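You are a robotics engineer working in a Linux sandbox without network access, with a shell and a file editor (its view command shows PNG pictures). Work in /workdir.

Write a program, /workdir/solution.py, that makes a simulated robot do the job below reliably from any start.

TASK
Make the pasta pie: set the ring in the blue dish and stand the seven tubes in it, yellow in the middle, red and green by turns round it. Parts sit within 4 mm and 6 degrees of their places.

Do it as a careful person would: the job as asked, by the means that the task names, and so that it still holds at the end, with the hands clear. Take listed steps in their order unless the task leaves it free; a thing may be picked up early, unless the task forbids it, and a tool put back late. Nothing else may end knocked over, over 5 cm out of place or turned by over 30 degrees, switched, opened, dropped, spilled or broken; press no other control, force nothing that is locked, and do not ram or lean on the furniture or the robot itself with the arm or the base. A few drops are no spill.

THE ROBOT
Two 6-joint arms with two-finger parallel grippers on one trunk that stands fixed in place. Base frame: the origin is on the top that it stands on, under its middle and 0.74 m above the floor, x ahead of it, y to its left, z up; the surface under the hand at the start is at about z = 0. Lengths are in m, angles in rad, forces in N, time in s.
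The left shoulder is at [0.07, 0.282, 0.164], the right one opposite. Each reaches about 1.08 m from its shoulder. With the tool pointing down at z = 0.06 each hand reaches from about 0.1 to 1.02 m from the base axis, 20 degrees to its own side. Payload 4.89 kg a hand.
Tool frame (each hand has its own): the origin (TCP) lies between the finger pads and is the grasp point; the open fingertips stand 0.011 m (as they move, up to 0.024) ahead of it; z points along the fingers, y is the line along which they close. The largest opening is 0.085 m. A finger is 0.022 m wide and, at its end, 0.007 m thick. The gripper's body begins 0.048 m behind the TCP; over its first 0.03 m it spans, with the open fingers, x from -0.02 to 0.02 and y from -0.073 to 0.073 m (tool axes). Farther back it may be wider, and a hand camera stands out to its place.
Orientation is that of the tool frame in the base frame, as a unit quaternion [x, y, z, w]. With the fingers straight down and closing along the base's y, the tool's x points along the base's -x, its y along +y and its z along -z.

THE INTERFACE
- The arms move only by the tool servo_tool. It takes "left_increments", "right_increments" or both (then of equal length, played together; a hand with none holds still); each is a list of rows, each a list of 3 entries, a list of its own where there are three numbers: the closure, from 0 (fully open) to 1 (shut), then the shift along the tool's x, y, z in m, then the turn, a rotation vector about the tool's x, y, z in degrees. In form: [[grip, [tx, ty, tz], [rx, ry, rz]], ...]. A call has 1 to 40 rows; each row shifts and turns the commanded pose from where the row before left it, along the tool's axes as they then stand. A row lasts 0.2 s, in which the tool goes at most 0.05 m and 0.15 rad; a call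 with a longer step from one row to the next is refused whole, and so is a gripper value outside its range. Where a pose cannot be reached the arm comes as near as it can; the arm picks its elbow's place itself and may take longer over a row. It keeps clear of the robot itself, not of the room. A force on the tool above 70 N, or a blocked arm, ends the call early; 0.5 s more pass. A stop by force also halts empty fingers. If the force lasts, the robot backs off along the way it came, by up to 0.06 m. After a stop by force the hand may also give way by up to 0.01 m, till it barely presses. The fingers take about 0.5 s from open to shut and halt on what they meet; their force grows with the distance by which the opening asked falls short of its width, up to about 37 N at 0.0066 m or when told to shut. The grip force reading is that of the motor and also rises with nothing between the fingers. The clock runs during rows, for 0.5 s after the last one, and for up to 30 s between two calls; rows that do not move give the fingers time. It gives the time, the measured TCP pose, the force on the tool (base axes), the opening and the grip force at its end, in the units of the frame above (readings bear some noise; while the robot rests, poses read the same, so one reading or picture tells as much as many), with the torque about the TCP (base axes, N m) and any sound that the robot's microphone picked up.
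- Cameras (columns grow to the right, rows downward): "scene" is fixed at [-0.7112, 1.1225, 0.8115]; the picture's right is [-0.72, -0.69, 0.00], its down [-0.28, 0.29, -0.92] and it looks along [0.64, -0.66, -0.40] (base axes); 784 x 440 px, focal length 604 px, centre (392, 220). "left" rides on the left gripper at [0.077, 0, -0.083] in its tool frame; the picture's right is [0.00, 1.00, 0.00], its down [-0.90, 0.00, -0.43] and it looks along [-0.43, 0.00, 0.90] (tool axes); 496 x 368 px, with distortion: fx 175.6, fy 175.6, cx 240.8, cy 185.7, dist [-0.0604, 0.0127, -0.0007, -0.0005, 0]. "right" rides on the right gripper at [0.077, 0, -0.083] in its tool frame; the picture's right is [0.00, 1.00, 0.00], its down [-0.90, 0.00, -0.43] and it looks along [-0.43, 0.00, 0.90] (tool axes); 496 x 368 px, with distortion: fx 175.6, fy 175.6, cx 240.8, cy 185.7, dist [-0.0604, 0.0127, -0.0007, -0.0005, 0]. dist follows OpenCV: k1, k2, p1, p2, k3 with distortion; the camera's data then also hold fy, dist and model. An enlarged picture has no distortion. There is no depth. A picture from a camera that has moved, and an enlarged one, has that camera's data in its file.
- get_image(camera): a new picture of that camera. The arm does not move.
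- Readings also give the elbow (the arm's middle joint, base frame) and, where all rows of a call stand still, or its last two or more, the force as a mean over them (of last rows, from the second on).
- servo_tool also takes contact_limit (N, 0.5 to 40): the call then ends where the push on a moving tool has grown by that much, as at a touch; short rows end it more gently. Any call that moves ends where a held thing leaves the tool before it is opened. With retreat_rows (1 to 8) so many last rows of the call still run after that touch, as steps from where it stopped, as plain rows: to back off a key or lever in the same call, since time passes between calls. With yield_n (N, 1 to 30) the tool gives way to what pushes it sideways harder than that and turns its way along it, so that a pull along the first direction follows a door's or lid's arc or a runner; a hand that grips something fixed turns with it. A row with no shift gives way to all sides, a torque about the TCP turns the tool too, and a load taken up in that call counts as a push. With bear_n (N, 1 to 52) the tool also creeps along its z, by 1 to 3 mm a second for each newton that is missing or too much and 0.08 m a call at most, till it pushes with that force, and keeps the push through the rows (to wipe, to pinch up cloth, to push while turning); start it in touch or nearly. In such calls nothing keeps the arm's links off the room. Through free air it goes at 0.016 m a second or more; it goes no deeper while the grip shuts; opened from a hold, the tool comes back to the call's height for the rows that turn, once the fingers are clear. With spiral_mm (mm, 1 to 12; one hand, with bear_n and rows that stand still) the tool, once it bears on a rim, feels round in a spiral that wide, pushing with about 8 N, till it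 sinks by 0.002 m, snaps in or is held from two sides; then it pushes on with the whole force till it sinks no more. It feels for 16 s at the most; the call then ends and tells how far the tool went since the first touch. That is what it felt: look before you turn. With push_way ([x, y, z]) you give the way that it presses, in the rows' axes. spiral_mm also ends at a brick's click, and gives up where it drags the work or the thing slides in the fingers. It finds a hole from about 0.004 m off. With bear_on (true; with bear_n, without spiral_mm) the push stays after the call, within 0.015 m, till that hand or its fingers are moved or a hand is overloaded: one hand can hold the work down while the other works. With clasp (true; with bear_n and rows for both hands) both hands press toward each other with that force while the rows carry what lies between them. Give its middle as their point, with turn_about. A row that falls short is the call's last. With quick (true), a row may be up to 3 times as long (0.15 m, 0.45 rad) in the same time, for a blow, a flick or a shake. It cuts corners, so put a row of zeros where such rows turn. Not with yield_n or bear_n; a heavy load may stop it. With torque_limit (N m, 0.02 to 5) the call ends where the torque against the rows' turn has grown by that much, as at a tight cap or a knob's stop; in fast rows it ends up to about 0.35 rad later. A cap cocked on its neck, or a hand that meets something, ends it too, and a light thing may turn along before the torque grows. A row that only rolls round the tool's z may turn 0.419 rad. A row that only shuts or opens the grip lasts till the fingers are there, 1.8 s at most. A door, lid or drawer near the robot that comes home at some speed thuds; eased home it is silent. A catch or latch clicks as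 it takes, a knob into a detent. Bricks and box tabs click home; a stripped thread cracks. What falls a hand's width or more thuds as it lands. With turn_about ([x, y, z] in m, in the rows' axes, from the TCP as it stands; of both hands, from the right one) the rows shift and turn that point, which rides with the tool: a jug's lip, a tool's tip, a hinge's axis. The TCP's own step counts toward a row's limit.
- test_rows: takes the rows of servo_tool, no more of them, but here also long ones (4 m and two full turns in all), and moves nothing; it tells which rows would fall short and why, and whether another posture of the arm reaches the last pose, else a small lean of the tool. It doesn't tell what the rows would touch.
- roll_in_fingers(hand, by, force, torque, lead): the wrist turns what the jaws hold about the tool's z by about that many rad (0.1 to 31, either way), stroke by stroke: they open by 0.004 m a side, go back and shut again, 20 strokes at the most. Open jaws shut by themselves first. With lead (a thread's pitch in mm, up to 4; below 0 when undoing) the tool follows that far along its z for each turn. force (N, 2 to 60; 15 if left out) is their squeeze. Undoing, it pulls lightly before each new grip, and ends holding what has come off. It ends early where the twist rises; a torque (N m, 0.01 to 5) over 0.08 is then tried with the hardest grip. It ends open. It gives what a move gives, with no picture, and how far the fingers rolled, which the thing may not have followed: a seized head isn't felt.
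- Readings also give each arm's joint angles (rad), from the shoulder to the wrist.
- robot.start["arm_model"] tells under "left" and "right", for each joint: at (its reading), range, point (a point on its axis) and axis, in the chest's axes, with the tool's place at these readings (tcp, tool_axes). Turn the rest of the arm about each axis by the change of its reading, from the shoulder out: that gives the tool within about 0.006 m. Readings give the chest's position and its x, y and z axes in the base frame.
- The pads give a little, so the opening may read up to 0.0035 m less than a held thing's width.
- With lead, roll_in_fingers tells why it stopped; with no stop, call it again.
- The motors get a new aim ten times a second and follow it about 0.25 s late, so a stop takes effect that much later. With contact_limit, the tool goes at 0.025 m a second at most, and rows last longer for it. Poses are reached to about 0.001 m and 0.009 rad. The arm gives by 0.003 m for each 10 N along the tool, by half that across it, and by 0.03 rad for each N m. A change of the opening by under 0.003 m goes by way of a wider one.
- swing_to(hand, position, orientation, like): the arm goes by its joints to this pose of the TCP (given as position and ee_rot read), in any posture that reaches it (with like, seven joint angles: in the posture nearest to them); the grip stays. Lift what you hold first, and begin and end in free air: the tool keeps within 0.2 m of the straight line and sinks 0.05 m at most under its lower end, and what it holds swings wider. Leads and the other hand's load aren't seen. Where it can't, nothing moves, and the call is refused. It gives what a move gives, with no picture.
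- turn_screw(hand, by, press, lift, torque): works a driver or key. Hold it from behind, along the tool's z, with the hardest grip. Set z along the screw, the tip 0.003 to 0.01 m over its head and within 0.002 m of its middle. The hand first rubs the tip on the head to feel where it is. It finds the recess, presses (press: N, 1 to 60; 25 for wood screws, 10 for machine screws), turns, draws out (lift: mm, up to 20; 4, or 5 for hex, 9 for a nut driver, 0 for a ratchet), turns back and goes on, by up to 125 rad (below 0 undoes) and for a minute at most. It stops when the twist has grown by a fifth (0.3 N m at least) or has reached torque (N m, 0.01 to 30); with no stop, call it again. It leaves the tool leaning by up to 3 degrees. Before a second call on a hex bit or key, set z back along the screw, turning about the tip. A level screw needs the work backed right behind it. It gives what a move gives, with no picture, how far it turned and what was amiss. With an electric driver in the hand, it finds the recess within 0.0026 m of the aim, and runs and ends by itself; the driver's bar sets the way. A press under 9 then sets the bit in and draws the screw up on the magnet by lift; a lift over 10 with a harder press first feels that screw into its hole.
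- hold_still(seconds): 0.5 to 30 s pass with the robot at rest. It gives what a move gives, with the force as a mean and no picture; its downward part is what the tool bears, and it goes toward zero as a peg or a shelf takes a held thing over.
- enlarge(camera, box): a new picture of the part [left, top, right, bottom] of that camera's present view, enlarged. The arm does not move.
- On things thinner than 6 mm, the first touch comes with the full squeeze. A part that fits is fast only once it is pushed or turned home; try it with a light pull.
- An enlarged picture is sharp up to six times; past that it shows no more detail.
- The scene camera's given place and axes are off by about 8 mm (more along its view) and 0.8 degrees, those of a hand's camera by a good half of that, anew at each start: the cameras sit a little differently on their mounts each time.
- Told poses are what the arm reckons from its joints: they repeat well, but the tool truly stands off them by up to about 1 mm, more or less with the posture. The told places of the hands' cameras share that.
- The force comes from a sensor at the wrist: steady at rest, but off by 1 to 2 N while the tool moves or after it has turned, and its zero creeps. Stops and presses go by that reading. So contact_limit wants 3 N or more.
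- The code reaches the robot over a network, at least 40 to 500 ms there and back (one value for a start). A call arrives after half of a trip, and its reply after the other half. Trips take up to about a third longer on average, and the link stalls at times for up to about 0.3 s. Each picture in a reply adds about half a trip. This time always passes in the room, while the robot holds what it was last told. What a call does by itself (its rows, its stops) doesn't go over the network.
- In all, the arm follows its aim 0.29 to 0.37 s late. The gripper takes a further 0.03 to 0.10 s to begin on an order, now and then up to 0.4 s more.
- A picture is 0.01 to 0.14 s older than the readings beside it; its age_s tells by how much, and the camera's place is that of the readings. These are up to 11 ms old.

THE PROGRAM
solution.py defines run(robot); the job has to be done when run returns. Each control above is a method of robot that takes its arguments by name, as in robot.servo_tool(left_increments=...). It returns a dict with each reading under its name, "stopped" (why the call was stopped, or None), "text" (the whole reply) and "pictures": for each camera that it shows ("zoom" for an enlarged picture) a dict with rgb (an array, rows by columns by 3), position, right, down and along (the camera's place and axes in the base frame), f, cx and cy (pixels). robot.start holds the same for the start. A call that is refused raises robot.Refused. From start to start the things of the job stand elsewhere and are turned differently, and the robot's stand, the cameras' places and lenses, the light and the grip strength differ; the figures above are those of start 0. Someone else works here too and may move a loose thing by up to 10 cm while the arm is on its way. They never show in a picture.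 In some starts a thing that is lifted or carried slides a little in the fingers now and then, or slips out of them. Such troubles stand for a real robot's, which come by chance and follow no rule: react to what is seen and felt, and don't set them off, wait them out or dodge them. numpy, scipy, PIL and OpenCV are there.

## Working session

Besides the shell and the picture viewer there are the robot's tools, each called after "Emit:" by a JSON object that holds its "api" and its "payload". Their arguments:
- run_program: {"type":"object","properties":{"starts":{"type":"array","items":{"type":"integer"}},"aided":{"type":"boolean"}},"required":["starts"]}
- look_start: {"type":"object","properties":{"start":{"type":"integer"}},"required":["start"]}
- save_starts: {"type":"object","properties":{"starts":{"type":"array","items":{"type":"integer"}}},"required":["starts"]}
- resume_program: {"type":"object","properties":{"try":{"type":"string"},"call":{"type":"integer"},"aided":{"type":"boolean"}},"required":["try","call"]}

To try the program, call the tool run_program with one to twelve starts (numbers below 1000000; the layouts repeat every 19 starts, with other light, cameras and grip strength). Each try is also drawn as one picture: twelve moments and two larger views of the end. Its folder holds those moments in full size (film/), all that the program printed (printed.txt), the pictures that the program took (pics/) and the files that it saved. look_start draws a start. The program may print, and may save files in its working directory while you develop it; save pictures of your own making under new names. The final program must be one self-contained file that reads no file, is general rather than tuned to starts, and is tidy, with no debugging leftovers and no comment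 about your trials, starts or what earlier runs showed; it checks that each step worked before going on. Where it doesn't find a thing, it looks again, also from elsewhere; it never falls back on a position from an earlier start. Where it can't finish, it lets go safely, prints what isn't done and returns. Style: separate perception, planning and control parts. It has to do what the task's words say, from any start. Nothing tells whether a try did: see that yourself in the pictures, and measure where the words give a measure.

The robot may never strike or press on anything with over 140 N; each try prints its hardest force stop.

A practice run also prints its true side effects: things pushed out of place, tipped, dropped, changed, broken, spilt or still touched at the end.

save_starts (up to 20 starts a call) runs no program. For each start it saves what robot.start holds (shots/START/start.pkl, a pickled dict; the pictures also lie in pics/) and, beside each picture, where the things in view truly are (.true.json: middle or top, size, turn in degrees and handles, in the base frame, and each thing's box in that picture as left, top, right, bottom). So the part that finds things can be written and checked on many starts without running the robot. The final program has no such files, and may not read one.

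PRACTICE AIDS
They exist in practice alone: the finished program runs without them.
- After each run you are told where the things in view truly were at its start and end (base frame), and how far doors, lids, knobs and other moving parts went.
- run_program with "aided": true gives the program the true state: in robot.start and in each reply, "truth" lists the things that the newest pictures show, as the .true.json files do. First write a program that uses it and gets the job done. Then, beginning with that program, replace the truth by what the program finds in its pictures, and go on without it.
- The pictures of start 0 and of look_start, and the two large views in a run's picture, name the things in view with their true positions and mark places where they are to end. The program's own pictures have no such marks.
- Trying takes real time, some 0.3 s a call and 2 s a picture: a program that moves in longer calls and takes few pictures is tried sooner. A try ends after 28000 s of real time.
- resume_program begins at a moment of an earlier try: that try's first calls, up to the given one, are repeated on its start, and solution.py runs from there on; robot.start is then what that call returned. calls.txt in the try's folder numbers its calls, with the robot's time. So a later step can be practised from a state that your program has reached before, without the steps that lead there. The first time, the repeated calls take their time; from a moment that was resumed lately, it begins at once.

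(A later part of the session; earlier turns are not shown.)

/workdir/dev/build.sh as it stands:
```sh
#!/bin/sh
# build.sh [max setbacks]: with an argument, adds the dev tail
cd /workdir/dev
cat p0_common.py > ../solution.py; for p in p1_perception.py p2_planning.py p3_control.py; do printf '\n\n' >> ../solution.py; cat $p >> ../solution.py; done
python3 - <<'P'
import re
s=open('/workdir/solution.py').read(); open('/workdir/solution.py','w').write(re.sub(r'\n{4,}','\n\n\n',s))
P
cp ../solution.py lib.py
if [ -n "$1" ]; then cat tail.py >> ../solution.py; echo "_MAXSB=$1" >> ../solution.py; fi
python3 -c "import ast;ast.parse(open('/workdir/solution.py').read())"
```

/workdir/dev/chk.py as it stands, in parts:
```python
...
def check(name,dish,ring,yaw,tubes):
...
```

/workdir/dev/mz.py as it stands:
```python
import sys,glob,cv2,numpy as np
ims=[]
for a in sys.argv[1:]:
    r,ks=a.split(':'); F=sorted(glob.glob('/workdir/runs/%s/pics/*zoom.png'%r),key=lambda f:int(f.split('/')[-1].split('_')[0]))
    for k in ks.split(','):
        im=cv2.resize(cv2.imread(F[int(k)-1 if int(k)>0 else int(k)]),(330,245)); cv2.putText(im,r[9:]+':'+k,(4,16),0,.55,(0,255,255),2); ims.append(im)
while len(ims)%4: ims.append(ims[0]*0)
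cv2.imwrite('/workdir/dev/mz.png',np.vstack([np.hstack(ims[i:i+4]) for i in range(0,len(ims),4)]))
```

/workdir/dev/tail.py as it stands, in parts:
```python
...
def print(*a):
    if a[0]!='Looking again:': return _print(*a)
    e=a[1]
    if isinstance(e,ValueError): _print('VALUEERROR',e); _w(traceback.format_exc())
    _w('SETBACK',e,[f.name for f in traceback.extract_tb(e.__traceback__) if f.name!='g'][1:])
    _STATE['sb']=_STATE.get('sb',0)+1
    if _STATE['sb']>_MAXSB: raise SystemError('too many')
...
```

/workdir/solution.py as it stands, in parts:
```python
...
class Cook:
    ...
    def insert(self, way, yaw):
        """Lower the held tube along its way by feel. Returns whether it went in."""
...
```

Emit:
{"api": "run_program", "payload": {"starts": [412], "aided": true}}

```text
start 412: the program ran to its end; ended at 211 s after 146 calls; force stops 0; side effects: none; picture: runs/043_start412/film.png
truly, at the start (base frame, m): baking ring middle [0.486, 0.413, 0.017], turned 135.0 degrees; filled pasta tube middle [0.23, -0.249, 0.015], turned -179.0 degrees; filled pasta tube middle [0.278, 0.238, 0.034], turned -50.0 degrees; filled pasta tube middle [0.436, 0.209, 0.024], turned 137.0 degrees; filled pasta tube middle [0.353, -0.091, 0.024], turned -144.0 degrees; filled pasta tube middle [0.243, 0.084, 0.015], turned 138.0 degrees; filled pasta tube middle [0.247, -0.111, 0.034], turned -82.0 degrees; filled pasta tube middle [0.189, -0.254, 0.015], turned -177.0 degrees; leaflet middle [0.587, 0.102, 0.133], turned -90.0 degrees; iron pie dish middle [0.355, 0.011, 0.009], turned -90.0 degrees; floured board middle [0.217, -0.147, 0.005], turned -82.0 degrees; floured board middle [0.297, 0.206, 0.005], turned -59.0 degrees
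truly, at the end (base frame, m): baking ring middle [0.354, 0.006, 0.025], turned -109.0 degrees; filled pasta tube middle [0.23, -0.249, 0.015], turned -179.0 degrees; filled pasta tube middle [0.278, 0.238, 0.034], turned -50.0 degrees; filled pasta tube middle [0.436, 0.209, 0.024], turned 137.0 degrees; filled pasta tube middle [0.353, -0.091, 0.024], turned -144.0 degrees; filled pasta tube middle [0.243, 0.084, 0.015], turned 138.0 degrees; filled pasta tube middle [0.247, -0.111, 0.034], turned -82.0 degrees; filled pasta tube middle [0.189, -0.254, 0.015], turned -177.0 degrees; iron pie dish middle [0.355, 0.011, 0.009], turned -90.0 degrees; floured board middle [0.217, -0.147, 0.005], turned -82.0 degrees; leaflet middle [0.587, 0.102, 0.133], turned -90.0 degrees; floured board middle [0.297, 0.206, 0.005], turned -59.0 degrees
CRASH SystemError('ring set')
setbacks 1
```

```bash
cd /workdir/runs; for d in 043_*; do echo == $d; grep -E "fit_held_ring|SETBACK|look_closely|set_opening" $d/trace.txt | sed 's/ \+/ /g' | cut -c1-200; done; cd ../dev; ./build.sh; tail -3 ../solution.py; diff v5_solution.py ../solution.py; python3 -m pyflakes ../solution.py 2>&1 | head; python3 -c "
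print([(s,s%19) for s in range(500,524)])"
```

```text
== 043_start412
 88 115.7 look_closely ring[483.1 408.4 5.3] b0.0 t[0. 0.] -> ring[489.3 407.7 0. ] b135.0 t[0. 0.] 
 91 125.3 set_opening left 0.0300 -> None at[537.1 407.6 135.1] w29.5 F[-0.3, 0.1, 1.9] 
 94 133.1 set_opening left 0.0000 -> None at[537.8 408. 41.8] w4.0 F[-0.5, -1.2, -0.3] 
 95 133.1 fit_held_ring v32 ring[586.4 408. 0.3] b135.0 t[0. 0.] [537.8 408. 41.8] -> [None, 0.0000] 
 96 133.1 fit_held_ring v33 ring[489.3 407.7 0. ] b135.0 t[0. 0.] [537.8 408. 41.8] -> [ring[489.3 407. -1. ] b135.0 t[-0. 0.4], 0.5583] 
 97 134.8 set_opening left 0.0170 -> None at[537.8 408. 41.8] w16.7 F[-0.7, -0.3, 0.0] 
 98 136.6 SETBACK the ring is not where it was ['next_step', 'add_ring', 'set_ring', 'take']
 99 137.7 set_opening left 0.0167 -> None at[537.8 407.9 134.9] w16.7 F[0.2, -0.1, -0.4] 
 123 169.7 look_closely ring[484. 406.7 5.1] b0.0 t[0. 0.] -> ring[490.2 406.5 0. ] b136.0 t[0. 0.] 
 126 181.0 set_opening left 0.0300 -> None at[538.6 407.5 134.9] w30.1 F[0.6, -0.8, -1.1] 
 129 188.8 set_opening left 0.0000 -> None at[537.5 407.9 41.7] w4.0 F[-0.1, -1.2, -0.4] 
 130 188.8 fit_held_ring v44 ring[490.2 406.5 0. ] b136.0 t[0. 0.] [537.5 407.9 41.7] -> [ring[490.2 407.4 0.2] b136.0 t[ 0. -0.4], 0.5583] 
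 131 188.8 fit_held_ring v45 ring[584.8 408.1 -0.1] b136.0 t[0. 0.] [537.5 407.9 41.7] -> [None, 0.0000] 
 135 198.2 fit_held_ring v46 ring[354.5 11.5 94.6] b-110.0 t[0.4 0.2] [334.5 55.2 135.6] -> [ring[354.9 11.7 92.7] b-110.0 t[0.7 0.3], 0.5333] 
 139 205.4 set_opening left 0.0140 -> None at[334.4 55.2 49.5] w13.9 F[0.7, 0.1, 0.6] 

def run(robot):
    Cook(robot).make_pie()
527a528,532
> def fit_held_ring(view, guess, tool):
>     """The ring with its wall between the fingers, where it may slide and swing (or None), and the share that fits."""
>     return fit_rim([view], guess, 0.008, (1, 0, 1, 0, 1, 0), tool)
> 
> 
1670a1676,1682
>     def has_far_wall(self, ring):
>         """Whether the ring lies on the wrong side of the shut fingers, as when it was moved at the last moment."""
>         hand, tool = self.hand, self.hand.pose
>         across = ring.moved(make_pose(-2 * within(tool, ring.centre)[1] * tool[:3, 1]))
>         here, there = (fit_held_ring(hand.look_at(guess.top, 0.068), guess, tool)[1] for guess in (ring, across))
>         return there > here
> 
1676c1688
<             thing, _ = fit_rim([hand.look_at(thing.top, 0.068)], thing, 0.008, (1, 0, 1, 0, 1, 0), hand.pose)
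---
>             thing, _ = fit_held_ring(hand.look_at(thing.top, 0.068), thing, hand.pose)
1709a1722,1724
>         if isinstance(thing, Ring) and self.has_far_wall(thing):
>             self.release(0.013)
>             raise Setback("the ring is not where it was")
python3.13: No module named pyflakes
[(500, 6), (501, 7), (502, 8), (503, 9), (504, 10), (505, 11), (506, 12), (507, 13), (508, 14), (509, 15), (510, 16), (511, 17), (512, 18), (513, 0), (514, 1), (515, 2), (516, 3), (517, 4), (518, 5), (519, 6), (520, 7), (521, 8), (522, 9), (523, 10)]
```

Emit:
{"api": "run_program", "payload": {"starts": [500,501,502,503,504,505,506,507,508,509]}}

```text
start 500: the program ran to its end; ended at 722 s after 393 calls; force stops 0; side effects: none; picture: runs/044_start500/film.png
truly, at the start (base frame, m): baking ring middle [0.348, 0.313, 0.017], turned 24.0 degrees; filled pasta tube middle [0.424, -0.395, 0.024], turned 157.0 degrees; filled pasta tube middle [0.171, -0.012, 0.024], turned 52.0 degrees; filled pasta tube middle [0.379, 0.054, 0.034], turned -167.0 degrees; filled pasta tube middle [0.244, -0.217, 0.015], turned -91.0 degrees; filled pasta tube middle [0.25, -0.11, 0.024], turned 116.0 degrees; filled pasta tube middle [0.421, -0.184, 0.034], turned -168.0 degrees; filled pasta tube middle [0.184, -0.248, 0.024], turned 98.0 degrees; leaflet middle [0.605, -0.037, 0.133], turned -83.0 degrees; floured board middle [0.377, 0.099, 0.005], turned -110.0 degrees; floured board middle [0.367, -0.241, 0.005], turned -83.0 degrees
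truly, at the end (base frame, m): baking ring middle [0.353, -0.094, 0.025], turned -110.0 degrees; filled pasta tube middle [0.355, -0.087, 0.032], turned -161.0 degrees; filled pasta tube middle [0.354, -0.058, 0.032], turned 0.0 degrees; filled pasta tube middle [0.328, -0.073, 0.032], turned 177.0 degrees; filled pasta tube middle [0.328, -0.104, 0.032], turned 42.0 degrees; filled pasta tube middle [0.381, -0.073, 0.032], turned 131.0 degrees; filled pasta tube middle [0.381, -0.103, 0.032], turned 166.0 degrees; filled pasta tube middle [0.355, -0.118, 0.032], turned 116.0 degrees; floured board middle [0.367, -0.241, 0.005], turned -83.0 degrees; floured board middle [0.377, 0.099, 0.005], turned -110.0 degrees; leaflet middle [0.605, -0.037, 0.133], turned -83.0 degrees; iron pie dish middle [0.355, -0.089, 0.009], turned -90.0 degrees
Looking again: the fingers do not hold what they should
The pasta pie is made.

start 501: the program ran to its end; ended at 544 s after 358 calls; force stops 0; side effects: none; picture: runs/044_start501/film.png
truly, at the start (base frame, m): baking ring middle [0.205, 0.283, 0.017], turned 119.0 degrees; filled pasta tube middle [0.312, -0.298, 0.034], turned 59.0 degrees; filled pasta tube middle [0.147, -0.007, 0.024], turned -6.0 degrees; filled pasta tube middle [0.364, 0.038, 0.034], turned 80.0 degrees; filled pasta tube middle [0.19, -0.066, 0.024], turned -166.0 degrees; filled pasta tube middle [0.291, -0.229, 0.034], turned -87.0 degrees; filled pasta tube middle [0.432, -0.426, 0.024], turned -78.0 degrees; leaflet middle [0.586, -0.051, 0.133], turned -79.0 degrees; floured board middle [0.362, 0.083, 0.005], turned -86.0 degrees; iron pie dish middle [0.355, -0.089, 0.009], turned -90.0 degrees
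truly, at the end (base frame, m): baking ring middle [0.353, -0.094, 0.025], turned -109.0 degrees; filled pasta tube middle [0.355, -0.089, 0.032], turned 73.0 degrees; filled pasta tube middle [0.381, -0.105, 0.032], turned 35.0 degrees; filled pasta tube middle [0.38, -0.073, 0.032], turned 64.0 degrees; filled pasta tube middle [0.327, -0.105, 0.032], turned 161.0 degrees; filled pasta tube middle [0.328, -0.074, 0.032], turned -95.0 degrees; filled pasta tube middle [0.354, -0.058, 0.032], turned -112.0 degrees; filled pasta tube middle [0.354, -0.12, 0.032], turned -31.0 degrees; leaflet middle [0.586, -0.051, 0.133], turned -79.0 degrees; floured board middle [0.256, -0.258, 0.005], turned -69.0 degrees; iron pie dish middle [0.355, -0.089, 0.009], turned -90.0 degrees; floured board middle [0.362, 0.083, 0.005], turned -86.0 degrees
The pasta pie is made.

start 502: the program ran to its end; ended at 781 s after 464 calls; force stops 0; side effects: none; picture: runs/044_start502/film.png
truly, at the start (base frame, m): baking ring middle [0.408, 0.368, 0.017], turned 123.0 degrees; filled pasta tube middle [0.491, -0.366, 0.015], turned 84.0 degrees; filled pasta tube middle [0.245, 0.187, 0.015], turned 174.0 degrees; filled pasta tube middle [0.338, 0.079, 0.034], turned 59.0 degrees; filled pasta tube middle [0.378, -0.311, 0.034], turned 40.0 degrees; filled pasta tube middle [0.228, 0.101, 0.034], turned 148.0 degrees; filled pasta tube middle [0.457, -0.285, 0.024], turned -103.0 degrees; filled pasta tube middle [0.281, -0.188, 0.024], turned -61.0 degrees; leaflet middle [0.628, -0.131, 0.133], turned -86.0 degrees; floured board middle [0.371, -0.309, 0.005], turned -90.0 degrees; iron pie dish middle [0.355, -0.089, 0.009], turned -90.0 degrees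; floured board middle [0.279, 0.086, 0.005], turned -91.0 degrees
truly, at the end (base frame, m): baking ring middle [0.352, -0.094, 0.025], turned -112.0 degrees; filled pasta tube middle [0.353, -0.088, 0.032], turned -72.0 degrees; filled pasta tube middle [0.327, -0.103, 0.032], turned -13.0 degrees; filled pasta tube middle [0.38, -0.074, 0.032], turned 49.0 degrees; filled pasta tube middle [0.355, -0.058, 0.032], turned -126.0 degrees; filled pasta tube middle [0.328, -0.072, 0.032], turned 118.0 degrees; filled pasta tube middle [0.381, -0.105, 0.032], turned -32.0 degrees; filled pasta tube middle [0.353, -0.119, 0.032], turned -53.0 degrees; floured board middle [0.371, -0.309, 0.005], turned -90.0 degrees; leaflet middle [0.628, -0.131, 0.133], turned -86.0 degrees; iron pie dish middle [0.355, -0.089, 0.009], turned -90.0 degrees; floured board middle [0.279, 0.086, 0.005], turned -91.0 degrees
Looking again: the fingers do not hold what they should
Looking again: stopped in row 13 (right hand): the held thing left the tool; the commanded pose is now the measured one
The pasta pie is made.

start 503: the program ran to its end; ended at 560 s after 363 calls; force stops 0; side effects: none; picture: runs/044_start503/film.png
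truly, at the start (base frame, m): baking ring middle [0.191, 0.171, 0.017], turned 5.0 degrees; filled pasta tube middle [0.317, -0.377, 0.024], turned -167.0 degrees; filled pasta tube middle [0.368, 0.228, 0.015], turned -10.0 degrees; filled pasta tube middle [0.444, 0.126, 0.034], turned -153.0 degrees; filled pasta tube middle [0.298, -0.16, 0.034], turned 101.0 degrees; filled pasta tube middle [0.37, 0.123, 0.034], turned 91.0 degrees; filled pasta tube middle [0.318, -0.215, 0.034], turned -178.0 degrees; filled pasta tube middle [0.318, -0.313, 0.024], turned 24.0 degrees; leaflet middle [0.612, -0.036, 0.133], turned -93.0 degrees; floured board middle [0.296, -0.203, 0.005], turned -86.0 degrees; iron pie dish middle [0.355, -0.039, 0.009], turned -90.0 degrees; floured board middle [0.377, 0.116, 0.005], turned -94.0 degrees
truly, at the end (base frame, m): baking ring middle [0.353, -0.045, 0.025], turned -110.0 degrees; filled pasta tube middle [0.355, -0.039, 0.032], turned -97.0 degrees; filled pasta tube middle [0.328, -0.054, 0.032], turned -35.0 degrees; filled pasta tube middle [0.329, -0.024, 0.032], turned -158.0 degrees; filled pasta tube middle [0.383, -0.054, 0.032], turned 105.0 degrees; filled pasta tube middle [0.381, -0.024, 0.032], turned 86.0 degrees; filled pasta tube middle [0.356, -0.008, 0.032], turned 157.0 degrees; filled pasta tube middle [0.355, -0.07, 0.032], turned 61.0 degrees; floured board middle [0.296, -0.203, 0.005], turned -86.0 degrees; floured board middle [0.377, 0.116, 0.005], turned -94.0 degrees; leaflet middle [0.612, -0.036, 0.133], turned -93.0 degrees; iron pie dish middle [0.355, -0.039, 0.009], turned -90.0 degrees
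The pasta pie is made.

start 504: the program ran to its end; ended at 607 s after 368 calls; force stops 0; side effects: none; picture: runs/044_start504/film.png
truly, at the start (base frame, m): baking ring middle [0.344, 0.398, 0.017], turned 100.0 degrees; filled pasta tube middle [0.453, -0.183, 0.024], turned 110.0 degrees; filled pasta tube middle [0.337, 0.236, 0.034], turned -4.0 degrees; filled pasta tube middle [0.469, 0.1, 0.015], turned 13.0 degrees; filled pasta tube middle [0.336, -0.135, 0.034], turned 136.0 degrees; filled pasta tube middle [0.19, 0.05, 0.024], turned 48.0 degrees; filled pasta tube middle [0.44, -0.124, 0.015], turned 90.0 degrees; filled pasta tube middle [0.235, -0.298, 0.024], turned 94.0 degrees; leaflet middle [0.636, 0.039, 0.133], turned -90.0 degrees; floured board middle [0.388, 0.184, 0.005], turned -78.0 degrees; floured board middle [0.334, -0.157, 0.005], turned -89.0 degrees; iron pie dish middle [0.355, 0.011, 0.009], turned -90.0 degrees
truly, at the end (base frame, m): baking ring middle [0.353, 0.005, 0.025], turned -109.0 degrees; filled pasta tube middle [0.354, 0.011, 0.032], turned 114.0 degrees; filled pasta tube middle [0.355, 0.042, 0.032], turned -29.0 degrees; filled pasta tube middle [0.355, -0.019, 0.032], turned -86.0 degrees; filled pasta tube middle [0.382, -0.004, 0.032], turned 111.0 degrees; filled pasta tube middle [0.382, 0.027, 0.032], turned 53.0 degrees; filled pasta tube middle [0.328, -0.005, 0.032], turned 173.0 degrees; filled pasta tube middle [0.327, 0.028, 0.032], turned 164.0 degrees; floured board middle [0.388, 0.184, 0.005], turned -78.0 degrees; floured board middle [0.334, -0.157, 0.005], turned -89.0 degrees; leaflet middle [0.636, 0.039, 0.133], turned -90.0 degrees
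The pasta pie is made.

start 505: the program ran to its end; ended at 681 s after 447 calls; force stops 0; side effects: none; picture: runs/044_start505/film.png
truly, at the start (base frame, m): baking ring middle [0.243, 0.279, 0.017], turned 137.0 degrees; filled pasta tube middle [0.407, -0.255, 0.024], turned -144.0 degrees; filled pasta tube middle [0.126, 0.121, 0.024], turned 121.0 degrees; filled pasta tube middle [0.409, 0.076, 0.024], turned -28.0 degrees; filled pasta tube middle [0.152, -0.162, 0.024], turned 19.0 degrees; filled pasta tube middle [0.19, -0.039, 0.024], turned -60.0 degrees; filled pasta tube middle [0.327, -0.248, 0.034], turned -77.0 degrees; filled pasta tube middle [0.283, -0.389, 0.024], turned -2.0 degrees; leaflet middle [0.583, -0.033, 0.133], turned -96.0 degrees; floured board middle [0.305, 0.086, 0.005], turned -90.0 degrees; floured board middle [0.306, -0.291, 0.005], turned -87.0 degrees; iron pie dish middle [0.305, -0.089, 0.009], turned -90.0 degrees
truly, at the end (base frame, m): baking ring middle [0.304, -0.095, 0.025], turned -110.0 degrees; filled pasta tube middle [0.306, -0.089, 0.032], turned -116.0 degrees; filled pasta tube middle [0.332, -0.104, 0.032], turned 116.0 degrees; filled pasta tube middle [0.278, -0.073, 0.032], turned 12.0 degrees; filled pasta tube middle [0.305, -0.058, 0.032], turned 58.0 degrees; filled pasta tube middle [0.332, -0.073, 0.032], turned -75.0 degrees; filled pasta tube middle [0.279, -0.104, 0.032], turned -61.0 degrees; filled pasta tube middle [0.305, -0.119, 0.032], turned 58.0 degrees; floured board middle [0.306, -0.291, 0.005], turned -87.0 degrees; leaflet middle [0.583, -0.033, 0.133], turned -96.0 degrees; iron pie dish middle [0.305, -0.089, 0.009], turned -90.0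 degrees; floured board middle [0.305, 0.086, 0.005], turned -90.0 degrees
Looking again: the fingers do not hold what they should
The pasta pie is made.

start 506: the program ran to its end; ended at 630 s after 402 calls; force stops 0; side effects: none; picture: runs/044_start506/film.png
truly, at the start (base frame, m): baking ring middle [0.214, 0.329, 0.017], turned -177.0 degrees; filled pasta tube middle [0.303, -0.373, 0.024], turned -171.0 degrees; filled pasta tube middle [0.155, 0.18, 0.034], turned -103.0 degrees; filled pasta tube middle [0.312, 0.081, 0.024], turned -171.0 degrees; filled pasta tube middle [0.08, -0.123, 0.015], turned -109.0 degrees; filled pasta tube middle [0.156, 0.12, 0.034], turned 70.0 degrees; filled pasta tube middle [0.277, -0.14, 0.024], turned -122.0 degrees; filled pasta tube middle [0.137, -0.27, 0.034], turned 161.0 degrees; leaflet middle [0.518, 0.025, 0.133], turned -86.0 degrees; iron pie dish middle [0.255, -0.039, 0.009], turned -90.0 degrees
truly, at the end (base frame, m): baking ring middle [0.253, -0.045, 0.025], turned -111.0 degrees; filled pasta tube middle [0.255, -0.039, 0.032], turned -115.0 degrees; filled pasta tube middle [0.282, -0.055, 0.032], turned -138.0 degrees; filled pasta tube middle [0.282, -0.024, 0.032], turned -176.0 degrees; filled pasta tube middle [0.227, -0.055, 0.032], turned -7.0 degrees; filled pasta tube middle [0.229, -0.024, 0.032], turned 60.0 degrees; filled pasta tube middle [0.254, -0.007, 0.032], turned -111.0 degrees; filled pasta tube middle [0.254, -0.069, 0.032], turned 158.0 degrees; leaflet middle [0.518, 0.025, 0.133], turned -86.0 degrees
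Looking again: the thing is not where it was
The pasta pie is made.

start 507: the program ran to its end; ended at 835 s after 480 calls; force stops 0; side effects: none; picture: runs/044_start507/film.png
truly, at the start (base frame, m): baking ring middle [0.486, 0.413, 0.017], turned 135.0 degrees; filled pasta tube middle [0.23, -0.249, 0.015], turned -179.0 degrees; filled pasta tube middle [0.278, 0.238, 0.034], turned -50.0 degrees; filled pasta tube middle [0.436, 0.209, 0.024], turned 137.0 degrees; filled pasta tube middle [0.353, -0.091, 0.024], turned -144.0 degrees; filled pasta tube middle [0.243, 0.084, 0.015], turned 138.0 degrees; filled pasta tube middle [0.247, -0.111, 0.034], turned -82.0 degrees; leaflet middle [0.587, 0.102, 0.133], turned -90.0 degrees; iron pie dish middle [0.355, 0.011, 0.009], turned -90.0 degrees; floured board middle [0.217, -0.147, 0.005], turned -82.0 degrees
truly, at the end (base frame, m): baking ring middle [0.353, 0.005, 0.025], turned -108.0 degrees; filled pasta tube middle [0.355, 0.011, 0.032], turned 40.0 degrees; filled pasta tube middle [0.329, -0.005, 0.032], turned -73.0 degrees; filled pasta tube middle [0.382, 0.027, 0.032], turned 112.0 degrees; filled pasta tube middle [0.383, -0.004, 0.032], turned -169.0 degrees; filled pasta tube middle [0.327, 0.026, 0.032], turned 16.0 degrees; filled pasta tube middle [0.355, 0.043, 0.032], turned -16.0 degrees; filled pasta tube middle [0.356, -0.02, 0.032], turned 105.0 degrees; leaflet middle [0.587, 0.102, 0.133], turned -90.0 degrees; floured board middle [0.297, 0.206, 0.005], turned -59.0 degrees; floured board middle [0.217, -0.147, 0.005], turned -82.0 degrees
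Looking again: the fingers do not hold what they should
The pasta pie is made.

start 508: the program ran to its end; ended at 638 s after 395 calls; force stops 0; side effects: none; picture: runs/044_start508/film.png
truly, at the start (base frame, m): baking ring middle [0.255, 0.43, 0.017], turned -149.0 degrees; filled pasta tube middle [0.305, -0.202, 0.034], turned -86.0 degrees; filled pasta tube middle [0.014, 0.236, 0.024], turned 46.0 degrees; filled pasta tube middle [0.257, 0.164, 0.034], turned -135.0 degrees; filled pasta tube middle [0.253, -0.132, 0.034], turned -144.0 degrees; filled pasta tube middle [0.218, 0.231, 0.034], turned 35.0 degrees; filled pasta tube middle [0.326, -0.144, 0.034], turned -161.0 degrees; filled pasta tube middle [0.062, -0.07, 0.024], turned 66.0 degrees; leaflet middle [0.498, 0.034, 0.133], turned -102.0 degrees; iron pie dish middle [0.255, 0.011, 0.009], turned -90.0 degrees; floured board middle [0.268, -0.172, 0.005], turned -86.0 degrees; floured board middle [0.228, 0.18, 0.005], turned -90.0 degrees
truly, at the end (base frame, m): baking ring middle [0.253, 0.004, 0.025], turned -108.0 degrees; filled pasta tube middle [0.254, 0.011, 0.032], turned -51.0 degrees; filled pasta tube middle [0.227, -0.006, 0.032], turned 62.0 degrees; filled pasta tube middle [0.282, 0.026, 0.032], turned -146.0 degrees; filled pasta tube middle [0.256, 0.041, 0.032], turned -123.0 degrees; filled pasta tube middle [0.228, 0.025, 0.032], turned 25.0 degrees; filled pasta tube middle [0.282, -0.004, 0.032], turned -121.0 degrees; filled pasta tube middle [0.256, -0.019, 0.032], turned 75.0 degrees; leaflet middle [0.498, 0.034, 0.133], turned -102.0 degrees; floured board middle [0.268, -0.172, 0.005], turned -86.0 degrees; floured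 board middle [0.228, 0.18, 0.005], turned -90.0 degrees
The pasta pie is made.

start 509: the program ran to its end; ended at 650 s after 402 calls; force stops 0; side effects: none; picture: runs/044_start509/film.png
truly, at the start (base frame, m): baking ring middle [0.268, 0.293, 0.017], turned -133.0 degrees; filled pasta tube middle [0.559, -0.304, 0.024], turned 170.0 degrees; filled pasta tube middle [0.238, 0.134, 0.034], turned -105.0 degrees; filled pasta tube middle [0.438, 0.028, 0.024], turned -44.0 degrees; filled pasta tube middle [0.325, -0.264, 0.034], turned 151.0 degrees; filled pasta tube middle [0.242, -0.104, 0.024], turned 176.0 degrees; filled pasta tube middle [0.405, -0.347, 0.024], turned -98.0 degrees; filled pasta tube middle [0.454, -0.269, 0.024], turned -143.0 degrees; leaflet middle [0.61, 0.018, 0.133], turned -80.0 degrees; floured board middle [0.314, 0.095, 0.005], turned -82.0 degrees; iron pie dish middle [0.355, -0.089, 0.009], turned -90.0 degrees
truly, at the end (base frame, m): baking ring middle [0.353, -0.095, 0.025], turned -110.0 degrees; filled pasta tube middle [0.356, -0.09, 0.032], turned -161.0 degrees; filled pasta tube middle [0.382, -0.105, 0.032], turned -95.0 degrees; filled pasta tube middle [0.382, -0.074, 0.032], turned -54.0 degrees; filled pasta tube middle [0.33, -0.104, 0.032], turned 165.0 degrees; filled pasta tube middle [0.355, -0.121, 0.032], turned 116.0 degrees; filled pasta tube middle [0.356, -0.058, 0.032], turned -92.0 degrees; filled pasta tube middle [0.33, -0.073, 0.032], turned -114.0 degrees; floured board middle [0.308, -0.234, 0.005], turned -94.0 degrees; iron pie dish middle [0.355, -0.089, 0.009], turned -90.0 degrees; leaflet middle [0.61, 0.018, 0.133], turned -80.0 degrees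; floured board middle [0.314, 0.095, 0.005], turned -82.0 degrees
Looking again: the fingers met something on the way down
The pasta pie is made.
```

Emit:
{"api": "run_program", "payload": {"starts": [510,511,512,513,514,515,516,517,518,519]}}

```text
start 510: the program ran to its end; ended at 771 s after 386 calls; force stops 0; side effects: none; picture: runs/045_start510/film.png
truly, at the start (base frame, m): baking ring middle [0.425, 0.347, 0.017], turned -171.0 degrees; filled pasta tube middle [0.458, -0.323, 0.015], turned 98.0 degrees; filled pasta tube middle [0.189, 0.178, 0.024], turned 76.0 degrees; filled pasta tube middle [0.404, 0.071, 0.015], turned 9.0 degrees; filled pasta tube middle [0.305, -0.187, 0.034], turned 63.0 degrees; filled pasta tube middle [0.113, -0.027, 0.024], turned 141.0 degrees; filled pasta tube middle [0.43, -0.176, 0.015], turned 100.0 degrees; filled pasta tube middle [0.152, -0.13, 0.024], turned 13.0 degrees; leaflet middle [0.569, -0.03, 0.133], turned -91.0 degrees; floured board middle [0.346, 0.162, 0.005], turned -80.0 degrees; floured board middle [0.34, -0.238, 0.005], turned -74.0 degrees; iron pie dish middle [0.305, -0.039, 0.009], turned -90.0 degrees
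truly, at the end (base frame, m): baking ring middle [0.303, -0.044, 0.025], turned -110.0 degrees; filled pasta tube middle [0.305, -0.039, 0.032], turned 34.0 degrees; filled pasta tube middle [0.304, -0.008, 0.032], turned 5.0 degrees; filled pasta tube middle [0.304, -0.069, 0.032], turned -13.0 degrees; filled pasta tube middle [0.332, -0.055, 0.032], turned 53.0 degrees; filled pasta tube middle [0.277, -0.024, 0.032], turned 31.0 degrees; filled pasta tube middle [0.278, -0.054, 0.032], turned -39.0 degrees; filled pasta tube middle [0.331, -0.022, 0.032], turned 34.0 degrees; floured board middle [0.34, -0.238, 0.005], turned -74.0 degrees; floured board middle [0.346, 0.162, 0.005], turned -80.0 degrees; leaflet middle [0.569, -0.03, 0.133], turned -91.0 degrees
The pasta pie is made.

start 511: the program ran to its end; ended at 863 s after 433 calls; force stops 0; side effects: none; picture: runs/045_start511/film.png
truly, at the start (base frame, m): baking ring middle [0.289, 0.282, 0.017], turned -106.0 degrees; filled pasta tube middle [0.491, -0.344, 0.024], turned -173.0 degrees; filled pasta tube middle [0.364, 0.109, 0.034], turned -92.0 degrees; filled pasta tube middle [0.455, -0.123, 0.024], turned -30.0 degrees; filled pasta tube middle [0.344, -0.203, 0.034], turned 76.0 degrees; filled pasta tube middle [0.394, 0.056, 0.034], turned -128.0 degrees; filled pasta tube middle [0.459, -0.22, 0.024], turned -67.0 degrees; filled pasta tube middle [0.179, -0.232, 0.024], turned 167.0 degrees; floured board middle [0.397, 0.076, 0.005], turned -92.0 degrees; leaflet middle [0.609, -0.061, 0.133], turned -86.0 degrees; floured board middle [0.355, -0.264, 0.005], turned -90.0 degrees; iron pie dish middle [0.355, -0.089, 0.009], turned -90.0 degrees
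truly, at the end (base frame, m): baking ring middle [0.354, -0.094, 0.025], turned -110.0 degrees; filled pasta tube middle [0.354, -0.089, 0.032], turned -139.0 degrees; filled pasta tube middle [0.383, -0.104, 0.032], turned -132.0 degrees; filled pasta tube middle [0.382, -0.073, 0.032], turned -26.0 degrees; filled pasta tube middle [0.355, -0.057, 0.032], turned 96.0 degrees; filled pasta tube middle [0.355, -0.121, 0.032], turned -90.0 degrees; filled pasta tube middle [0.328, -0.103, 0.032], turned -50.0 degrees; filled pasta tube middle [0.328, -0.073, 0.032], turned -47.0 degrees; floured board middle [0.355, -0.264, 0.005], turned -90.0 degrees; leaflet middle [0.609, -0.061, 0.133], turned -86.0 degrees; floured board middle [0.397, 0.076, 0.005], turned -92.0 degrees; iron pie dish middle [0.355, -0.089, 0.009], turned -90.0 degrees
Looking again: stopped in row 5 (left hand): the held thing left the tool; the commanded pose is now the measured one
Looking again: the fingers met something on the way down
The pasta pie is made.

start 512: the program ran to its end; ended at 761 s after 476 calls; force stops 0; side effects: none; picture: runs/045_start512/film.png
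truly, at the start (base frame, m): baking ring middle [0.261, 0.346, 0.017], turned -45.0 degrees; filled pasta tube middle [0.478, -0.201, 0.015], turned -92.0 degrees; filled pasta tube middle [0.235, 0.092, 0.024], turned -32.0 degrees; filled pasta tube middle [0.428, 0.102, 0.034], turned -94.0 degrees; filled pasta tube middle [0.333, -0.16, 0.034], turned -94.0 degrees; filled pasta tube middle [0.351, 0.081, 0.034], turned -67.0 degrees; filled pasta tube middle [0.403, -0.165, 0.034], turned -94.0 degrees; filled pasta tube middle [0.227, -0.202, 0.024], turned 44.0 degrees; leaflet middle [0.604, -0.06, 0.133], turned -88.0 degrees; floured board middle [0.365, -0.194, 0.005], turned -94.0 degrees; iron pie dish middle [0.355, -0.039, 0.009], turned -90.0 degrees; floured board middle [0.395, 0.136, 0.005], turned -94.0 degrees
truly, at the end (base frame, m): baking ring middle [0.353, -0.044, 0.025], turned -109.0 degrees; filled pasta tube middle [0.355, -0.039, 0.032], turned -99.0 degrees; filled pasta tube middle [0.382, -0.054, 0.032], turned -22.0 degrees; filled pasta tube middle [0.381, -0.022, 0.032], turned -104.0 degrees; filled pasta tube middle [0.328, -0.054, 0.032], turned 163.0 degrees; filled pasta tube middle [0.327, -0.024, 0.032], turned -73.0 degrees; filled pasta tube middle [0.354, -0.008, 0.032], turned -121.0 degrees; filled pasta tube middle [0.356, -0.069, 0.032], turned 53.0 degrees; floured board middle [0.372, -0.192, 0.005], turned -93.0 degrees; floured board middle [0.395, 0.136, 0.005], turned -94.0 degrees; leaflet middle [0.604, -0.06, 0.133], turned -88.0 degrees; iron pie dish middle [0.355, -0.039, 0.009], turned -90.0 degrees
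Looking again: the fingers do not hold what they should
Looking again: the fingers do not hold what they should
The pasta pie is made.

start 513: the program ran to its end; ended at 545 s after 331 calls; force stops 0; side effects: none; picture: runs/045_start513/film.png
truly, at the start (base frame, m): baking ring middle [0.314, 0.337, 0.017], turned -62.0 degrees; filled pasta tube middle [0.432, -0.274, 0.034], turned 38.0 degrees; filled pasta tube middle [0.426, 0.208, 0.024], turned -54.0 degrees; filled pasta tube middle [0.436, 0.087, 0.024], turned 171.0 degrees; filled pasta tube middle [0.265, -0.26, 0.024], turned -78.0 degrees; filled pasta tube middle [0.297, 0.064, 0.034], turned -177.0 degrees; filled pasta tube middle [0.409, -0.206, 0.034], turned 39.0 degrees; filled pasta tube middle [0.289, -0.362, 0.024], turned 166.0 degrees; leaflet middle [0.64, -0.119, 0.133], turned -87.0 degrees; floured board middle [0.413, -0.237, 0.005], turned -84.0 degrees; iron pie dish middle [0.355, -0.089, 0.009], turned -90.0 degrees; floured board middle [0.315, 0.076, 0.005], turned -88.0 degrees
truly, at the end (base frame, m): baking ring middle [0.353, -0.095, 0.025], turned -112.0 degrees; filled pasta tube middle [0.354, -0.088, 0.032], turned 64.0 degrees; filled pasta tube middle [0.382, -0.104, 0.032], turned -107.0 degrees; filled pasta tube middle [0.382, -0.073, 0.032], turned 161.0 degrees; filled pasta tube middle [0.328, -0.104, 0.032], turned -66.0 degrees; filled pasta tube middle [0.327, -0.073, 0.032], turned -117.0 degrees; filled pasta tube middle [0.355, -0.058, 0.032], turned 44.0 degrees; filled pasta tube middle [0.355, -0.12, 0.032], turned -119.0 degrees; floured board middle [0.413, -0.237, 0.005], turned -84.0 degrees; leaflet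 middle [0.64, -0.119, 0.133], turned -87.0 degrees; iron pie dish middle [0.355, -0.089, 0.009], turned -90.0 degrees; floured board middle [0.315, 0.076, 0.005], turned -88.0 degrees
The pasta pie is made.

start 514: the program ran to its end; ended at 501 s after 320 calls; force stops 0; side effects: none; picture: runs/045_start514/film.png
truly, at the start (base frame, m): baking ring middle [0.351, 0.245, 0.017], turned 79.0 degrees; filled pasta tube middle [0.401, -0.389, 0.024], turned -48.0 degrees; filled pasta tube middle [0.317, 0.097, 0.034], turned 46.0 degrees; filled pasta tube middle [0.433, 0.02, 0.024], turned 158.0 degrees; filled pasta tube middle [0.345, -0.286, 0.034], turned 121.0 degrees; filled pasta tube middle [0.244, 0.067, 0.034], turned 171.0 degrees; filled pasta tube middle [0.498, -0.29, 0.024], turned 175.0 degrees; filled pasta tube middle [0.441, -0.333, 0.024], turned -2.0 degrees; leaflet middle [0.622, -0.023, 0.133], turned -83.0 degrees; floured board middle [0.307, 0.081, 0.005], turned -90.0 degrees
truly, at the end (base frame, m): baking ring middle [0.352, -0.095, 0.025], turned -110.0 degrees; filled pasta tube middle [0.354, -0.089, 0.032], turned -4.0 degrees; filled pasta tube middle [0.38, -0.104, 0.032], turned -4.0 degrees; filled pasta tube middle [0.381, -0.075, 0.032], turned 149.0 degrees; filled pasta tube middle [0.328, -0.105, 0.032], turned 154.0 degrees; filled pasta tube middle [0.328, -0.073, 0.032], turned 142.0 degrees; filled pasta tube middle [0.355, -0.059, 0.032], turned 164.0 degrees; filled pasta tube middle [0.353, -0.121, 0.032], turned 58.0 degrees; floured board middle [0.332, -0.255, 0.005], turned -97.0 degrees; iron pie dish middle [0.355, -0.089, 0.009], turned -90.0 degrees; leaflet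 middle [0.622, -0.023, 0.133], turned -83.0 degrees; floured board middle [0.307, 0.081, 0.005], turned -90.0 degrees
The pasta pie is made.

start 515: the program ran to its end; ended at 746 s after 419 calls; force stops 0; side effects: none; picture: runs/045_start515/film.png
truly, at the start (base frame, m): baking ring middle [0.418, 0.327, 0.017], turned -89.0 degrees; filled pasta tube middle [0.275, -0.258, 0.034], turned 72.0 degrees; filled pasta tube middle [0.234, 0.134, 0.024], turned 122.0 degrees; filled pasta tube middle [0.409, -0.013, 0.015], turned -5.0 degrees; filled pasta tube middle [0.21, -0.12, 0.024], turned -93.0 degrees; filled pasta tube middle [0.224, -0.053, 0.024], turned 124.0 degrees; filled pasta tube middle [0.438, -0.214, 0.024], turned 58.0 degrees; filled pasta tube middle [0.211, -0.318, 0.034], turned -80.0 degrees; leaflet middle [0.619, 0.007, 0.133], turned -79.0 degrees; iron pie dish middle [0.355, -0.089, 0.009], turned -90.0 degrees; floured board middle [0.381, 0.111, 0.005], turned -101.0 degrees; floured board middle [0.24, -0.281, 0.005], turned -80.0 degrees
truly, at the end (base frame, m): baking ring middle [0.352, -0.095, 0.025], turned -109.0 degrees; filled pasta tube middle [0.355, -0.089, 0.032], turned 81.0 degrees; filled pasta tube middle [0.38, -0.105, 0.032], turned 129.0 degrees; filled pasta tube middle [0.354, -0.121, 0.032], turned -157.0 degrees; filled pasta tube middle [0.328, -0.104, 0.032], turned -110.0 degrees; filled pasta tube middle [0.381, -0.074, 0.032], turned 110.0 degrees; filled pasta tube middle [0.353, -0.059, 0.032], turned 25.0 degrees; filled pasta tube middle [0.327, -0.074, 0.032], turned 2.0 degrees; floured board middle [0.381, 0.111, 0.005], turned -101.0 degrees; floured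 board middle [0.24, -0.281, 0.005], turned -80.0 degrees; iron pie dish middle [0.355, -0.089, 0.009], turned -90.0 degrees; leaflet middle [0.619, 0.007, 0.133], turned -79.0 degrees
Looking again: the fingers do not hold what they should
The pasta pie is made.

start 516: the program ran to its end; ended at 725 s after 510 calls; force stops 0; side effects: none; picture: runs/045_start516/film.png
truly, at the start (base frame, m): baking ring middle [0.304, 0.29, 0.017], turned -44.0 degrees; filled pasta tube middle [0.26, -0.341, 0.024], turned 78.0 degrees; filled pasta tube middle [0.263, 0.161, 0.034], turned 81.0 degrees; filled pasta tube middle [0.351, -0.028, 0.024], turned 108.0 degrees; filled pasta tube middle [0.2, -0.225, 0.034], turned -98.0 degrees; filled pasta tube middle [0.137, -0.098, 0.024], turned 95.0 degrees; filled pasta tube middle [0.264, -0.215, 0.024], turned -50.0 degrees; filled pasta tube middle [0.179, -0.331, 0.034], turned 159.0 degrees; leaflet middle [0.522, -0.084, 0.133], turned -83.0 degrees; iron pie dish middle [0.255, -0.089, 0.009], turned -90.0 degrees; floured board middle [0.143, -0.282, 0.005], turned -95.0 degrees
truly, at the end (base frame, m): baking ring middle [0.253, -0.094, 0.025], turned -108.0 degrees; filled pasta tube middle [0.256, -0.088, 0.032], turned -160.0 degrees; filled pasta tube middle [0.228, -0.105, 0.032], turned 60.0 degrees; filled pasta tube middle [0.282, -0.074, 0.032], turned 104.0 degrees; filled pasta tube middle [0.253, -0.057, 0.032], turned -88.0 degrees; filled pasta tube middle [0.228, -0.074, 0.032], turned 25.0 degrees; filled pasta tube middle [0.282, -0.104, 0.032], turned -75.0 degrees; filled pasta tube middle [0.255, -0.121, 0.032], turned -127.0 degrees; leaflet middle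 [0.522, -0.084, 0.133], turned -83.0 degrees; floured board middle [0.275, 0.108, 0.005], turned -98.0 degrees
Looking again: stopped in row 8 (right hand): the held thing left the tool; the commanded pose is now the measured one
The pasta pie is made.

start 517: the program ran to its end; ended at 874 s after 424 calls; force stops 0; side effects: none; picture: runs/045_start517/film.png
truly, at the start (base frame, m): baking ring middle [0.216, 0.276, 0.017], turned -121.0 degrees; filled pasta tube middle [0.515, -0.303, 0.024], turned 150.0 degrees; filled pasta tube middle [0.152, -0.008, 0.024], turned -80.0 degrees; filled pasta tube middle [0.405, -0.015, 0.015], turned -171.0 degrees; filled pasta tube middle [0.325, -0.171, 0.015], turned 15.0 degrees; filled pasta tube middle [0.219, -0.086, 0.024], turned 111.0 degrees; filled pasta tube middle [0.456, -0.166, 0.024], turned 121.0 degrees; filled pasta tube middle [0.244, -0.224, 0.024], turned 113.0 degrees; leaflet middle [0.605, -0.046, 0.133], turned -95.0 degrees; floured board middle [0.355, -0.264, 0.005], turned -90.0 degrees; floured board middle [0.38, 0.094, 0.005], turned -82.0 degrees; iron pie dish middle [0.355, -0.089, 0.009], turned -90.0 degrees
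truly, at the end (base frame, m): baking ring middle [0.353, -0.093, 0.025], turned -110.0 degrees; filled pasta tube middle [0.355, -0.089, 0.032], turned -94.0 degrees; filled pasta tube middle [0.354, -0.057, 0.032], turned -30.0 degrees; filled pasta tube middle [0.354, -0.12, 0.032], turned -131.0 degrees; filled pasta tube middle [0.328, -0.104, 0.032], turned 18.0 degrees; filled pasta tube middle [0.382, -0.073, 0.032], turned 130.0 degrees; filled pasta tube middle [0.382, -0.104, 0.032], turned 96.0 degrees; filled pasta tube middle [0.328, -0.073, 0.032], turned -177.0 degrees; floured board middle [0.355, -0.264, 0.005], turned -90.0 degrees; leaflet middle [0.605, -0.046, 0.133], turned -95.0 degrees; floured board middle [0.38, 0.094, 0.005], turned -82.0 degrees; iron pie dish middle [0.355, -0.089, 0.009], turned -90.0 degrees
Looking again: the fingers do not hold what they should
The pasta pie is made.

start 518: the program ran to its end; ended at 660 s after 421 calls; force stops 0; side effects: none; picture: runs/045_start518/film.png
truly, at the start (base frame, m): baking ring middle [0.178, 0.287, 0.017], turned 61.0 degrees; filled pasta tube middle [0.368, -0.322, 0.034], turned 30.0 degrees; filled pasta tube middle [0.249, 0.096, 0.024], turned -62.0 degrees; filled pasta tube middle [0.387, 0.153, 0.034], turned 138.0 degrees; filled pasta tube middle [0.219, -0.034, 0.024], turned -176.0 degrees; filled pasta tube middle [0.391, 0.053, 0.034], turned -162.0 degrees; filled pasta tube middle [0.356, -0.193, 0.015], turned 177.0 degrees; leaflet middle [0.621, -0.161, 0.133], turned -92.0 degrees; floured board middle [0.328, -0.279, 0.005], turned -99.0 degrees; floured board middle [0.372, 0.104, 0.005], turned -77.0 degrees; iron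 pie dish middle [0.355, -0.089, 0.009], turned -90.0 degrees
truly, at the end (base frame, m): baking ring middle [0.353, -0.094, 0.025], turned -109.0 degrees; filled pasta tube middle [0.355, -0.088, 0.032], turned 64.0 degrees; filled pasta tube middle [0.355, -0.057, 0.032], turned -177.0 degrees; filled pasta tube middle [0.328, -0.073, 0.032], turned 123.0 degrees; filled pasta tube middle [0.38, -0.104, 0.032], turned -151.0 degrees; filled pasta tube middle [0.382, -0.072, 0.032], turned -178.0 degrees; filled pasta tube middle [0.326, -0.103, 0.032], turned -124.0 degrees; filled pasta tube middle [0.353, -0.118, 0.032], turned -158.0 degrees; leaflet middle [0.621, -0.161, 0.133], turned -92.0 degrees; floured board middle [0.328, -0.28, 0.005], turned -99.0 degrees; floured board middle [0.372, 0.104, 0.005], turned -77.0 degrees; iron pie dish middle [0.355, -0.089, 0.009], turned -90.0 degrees
Looking again: the fingers do not hold what they should
The pasta pie is made.

start 519: the program ran to its end; ended at 646 s after 414 calls; force stops 0; side effects: none; picture: runs/045_start519/film.png
truly, at the start (base frame, m): baking ring middle [0.348, 0.313, 0.017], turned 24.0 degrees; filled pasta tube middle [0.424, -0.395, 0.024], turned 157.0 degrees; filled pasta tube middle [0.171, -0.012, 0.024], turned 52.0 degrees; filled pasta tube middle [0.379, 0.054, 0.034], turned -167.0 degrees; filled pasta tube middle [0.244, -0.217, 0.015], turned -91.0 degrees; filled pasta tube middle [0.25, -0.11, 0.024], turned 116.0 degrees; filled pasta tube middle [0.421, -0.184, 0.034], turned -168.0 degrees; filled pasta tube middle [0.184, -0.248, 0.024], turned 98.0 degrees; leaflet middle [0.605, -0.037, 0.133], turned -83.0 degrees; floured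 board middle [0.377, 0.099, 0.005], turned -110.0 degrees; floured board middle [0.367, -0.241, 0.005], turned -83.0 degrees; iron pie dish middle [0.355, -0.089, 0.009], turned -90.0 degrees
truly, at the end (base frame, m): baking ring middle [0.353, -0.093, 0.025], turned -109.0 degrees; filled pasta tube middle [0.355, -0.087, 0.032], turned -162.0 degrees; filled pasta tube middle [0.382, -0.103, 0.032], turned 43.0 degrees; filled pasta tube middle [0.327, -0.072, 0.032], turned -127.0 degrees; filled pasta tube middle [0.328, -0.105, 0.032], turned 41.0 degrees; filled pasta tube middle [0.382, -0.072, 0.032], turned 137.0 degrees; filled pasta tube middle [0.354, -0.057, 0.032], turned -164.0 degrees; filled pasta tube middle [0.355, -0.119, 0.032], turned 114.0 degrees; floured board middle [0.367, -0.241, 0.005], turned -83.0 degrees; floured board middle [0.377, 0.099, 0.005], turned -110.0 degrees; leaflet middle [0.605, -0.037, 0.133], turned -83.0 degrees; iron pie dish middle [0.355, -0.089, 0.009], turned -90.0 degrees
The pasta pie is made.
```

```bash
cd /workdir; python3 - <<'EOF'
import sys; sys.path.insert(0,'dev')
from chk import check
A=(.355,-.089)
check(500,A,(353,-94),-110,[355,-87,354,-58,328,-73,328,-104,381,-73,381,-103,355,-118])
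check(501,A,(353,-94),-109,[355,-89,381,-105,380,-73,327,-105,328,-74,354,-58,354,-120])
check(502,A,(352,-94),-112,[353,-88,327,-103,380,-74,355,-58,328,-72,381,-105,353,-119])
check(503,(.355,-.039),(353,-45),-110,[355,-39,328,-54,329,-24,383,-54,381,-24,356,-8,355,-70])
check(504,(.355,.011),(353,5),-109,[354,11,355,42,355,-19,382,-4,382,27,328,-5,327,28])
check(505,(.305,-.089),(304,-95),-110,[306,-89,332,-104,278,-73,305,-58,332,-73,279,-104,305,-119])
check(506,(.255,-.039),(253,-45),-111,[255,-39,282,-55,282,-24,227,-55,229,-24,254,-7,254,-69])
check(507,(.355,.011),(353,5),-108,[355,11,329,-5,382,27,383,-4,327,26,355,43,356,-20])
check(508,(.255,.011),(253,4),-108,[254,11,227,-6,282,26,256,41,228,25,282,-4,256,-19])
check(509,A,(353,-95),-110,[356,-90,382,-105,382,-74,330,-104,355,-121,356,-58,330,-73])
check(510,(.305,-.039),(303,-44),-110,[305,-39,304,-8,304,-69,332,-55,277,-24,278,-54,331,-22])
check(511,A,(354,-94),-110,[354,-89,383,-104,382,-73,355,-57,355,-121,328,-103,328,-73])
check(512,(.355,-.039),(353,-44),-109,[355,-39,382,-54,381,-22,328,-54,327,-24,354,-8,356,-69])
check(513,A,(353,-95),-112,[354,-88,382,-104,382,-73,328,-104,327,-73,355,-58,355,-120])
check(514,A,(352,-95),-110,[354,-89,380,-104,381,-75,328,-105,328,-73,355,-59,353,-121])
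check(515,A,(352,-95),-109,[355,-89,380,-105,354,-121,328,-104,381,-74,353,-59,327,-74])
check(516,(.255,-.089),(253,-94),-108,[256,-88,228,-105,282,-74,253,-57,228,-74,282,-104,255,-121])
check(517,A,(353,-93),-110,[355,-89,354,-57,354,-120,328,-104,382,-73,382,-104,328,-73])
check(518,A,(353,-94),-109,[355,-88,355,-57,328,-73,380,-104,382,-72,326,-103,353,-118])
check(519,A,(353,-93),-109,[355,-87,382,-103,327,-72,328,-105,382,-72,354,-57,355,-119])
EOF
cd dev; python3 mz.py $(for s in 500 501 502 503 504 505 506 507 508 509; do echo 044_start$s:-1; done; for s in 510 511 512 513 514 515 516 517 518 519; do echo 045_start$s:-1; done)
cp ../solution.py v6_solution.py; cmp ../solution.py ../runs/045_start519/solution.py && echo same
grep -nE "open\(|pickle|truth|start [0-9]|trial run|debug" ../solution.py; grep -n "print(" ../solution.py
```

```text
500 places 7 worst tube 2.0 mm ring 0.9 mm yaw err 0
501 places 7 worst tube 1.9 mm ring 1.0 mm yaw err 1
502 places 7 worst tube 2.2 mm ring 1.1 mm yaw err -2
503 places 7 worst tube 1.3 mm ring 0.2 mm yaw err 0
504 places 7 worst tube 1.9 mm ring 0.1 mm yaw err 1
505 places 7 worst tube 1.0 mm ring 1.2 mm yaw err 0
506 places 7 worst tube 1.4 mm ring 0.3 mm yaw err -1
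507 places 7 worst tube 1.3 mm ring 0.1 mm yaw err 2
508 places 7 worst tube 1.9 mm ring 1.0 mm yaw err 2
509 places 7 worst tube 1.9 mm ring 0.2 mm yaw err 0
510 places 7 worst tube 1.7 mm ring 0.9 mm yaw err 0
511 places 7 worst tube 1.5 mm ring 1.5 mm yaw err 0
512 places 7 worst tube 1.7 mm ring 1.0 mm yaw err 1
513 places 7 worst tube 1.4 mm ring 0.4 mm yaw err -2
514 places 7 worst tube 2.2 mm ring 0.8 mm yaw err 0
515 places 7 worst tube 2.2 mm ring 0.9 mm yaw err 1
516 places 7 worst tube 2.2 mm ring 1.0 mm yaw err 2
517 places 7 worst tube 1.4 mm ring 1.9 mm yaw err 0
518 places 7 worst tube 2.8 mm ring 1.0 mm yaw err 1
519 places 7 worst tube 2.0 mm ring 2.0 mm yaw err 1
same
1918:                print("Looking again:", setback)
1926:        print("The pasta pie is made." if done else "Not done: " + "; ".join(undone(self.scene) or ["the last check"]))
```

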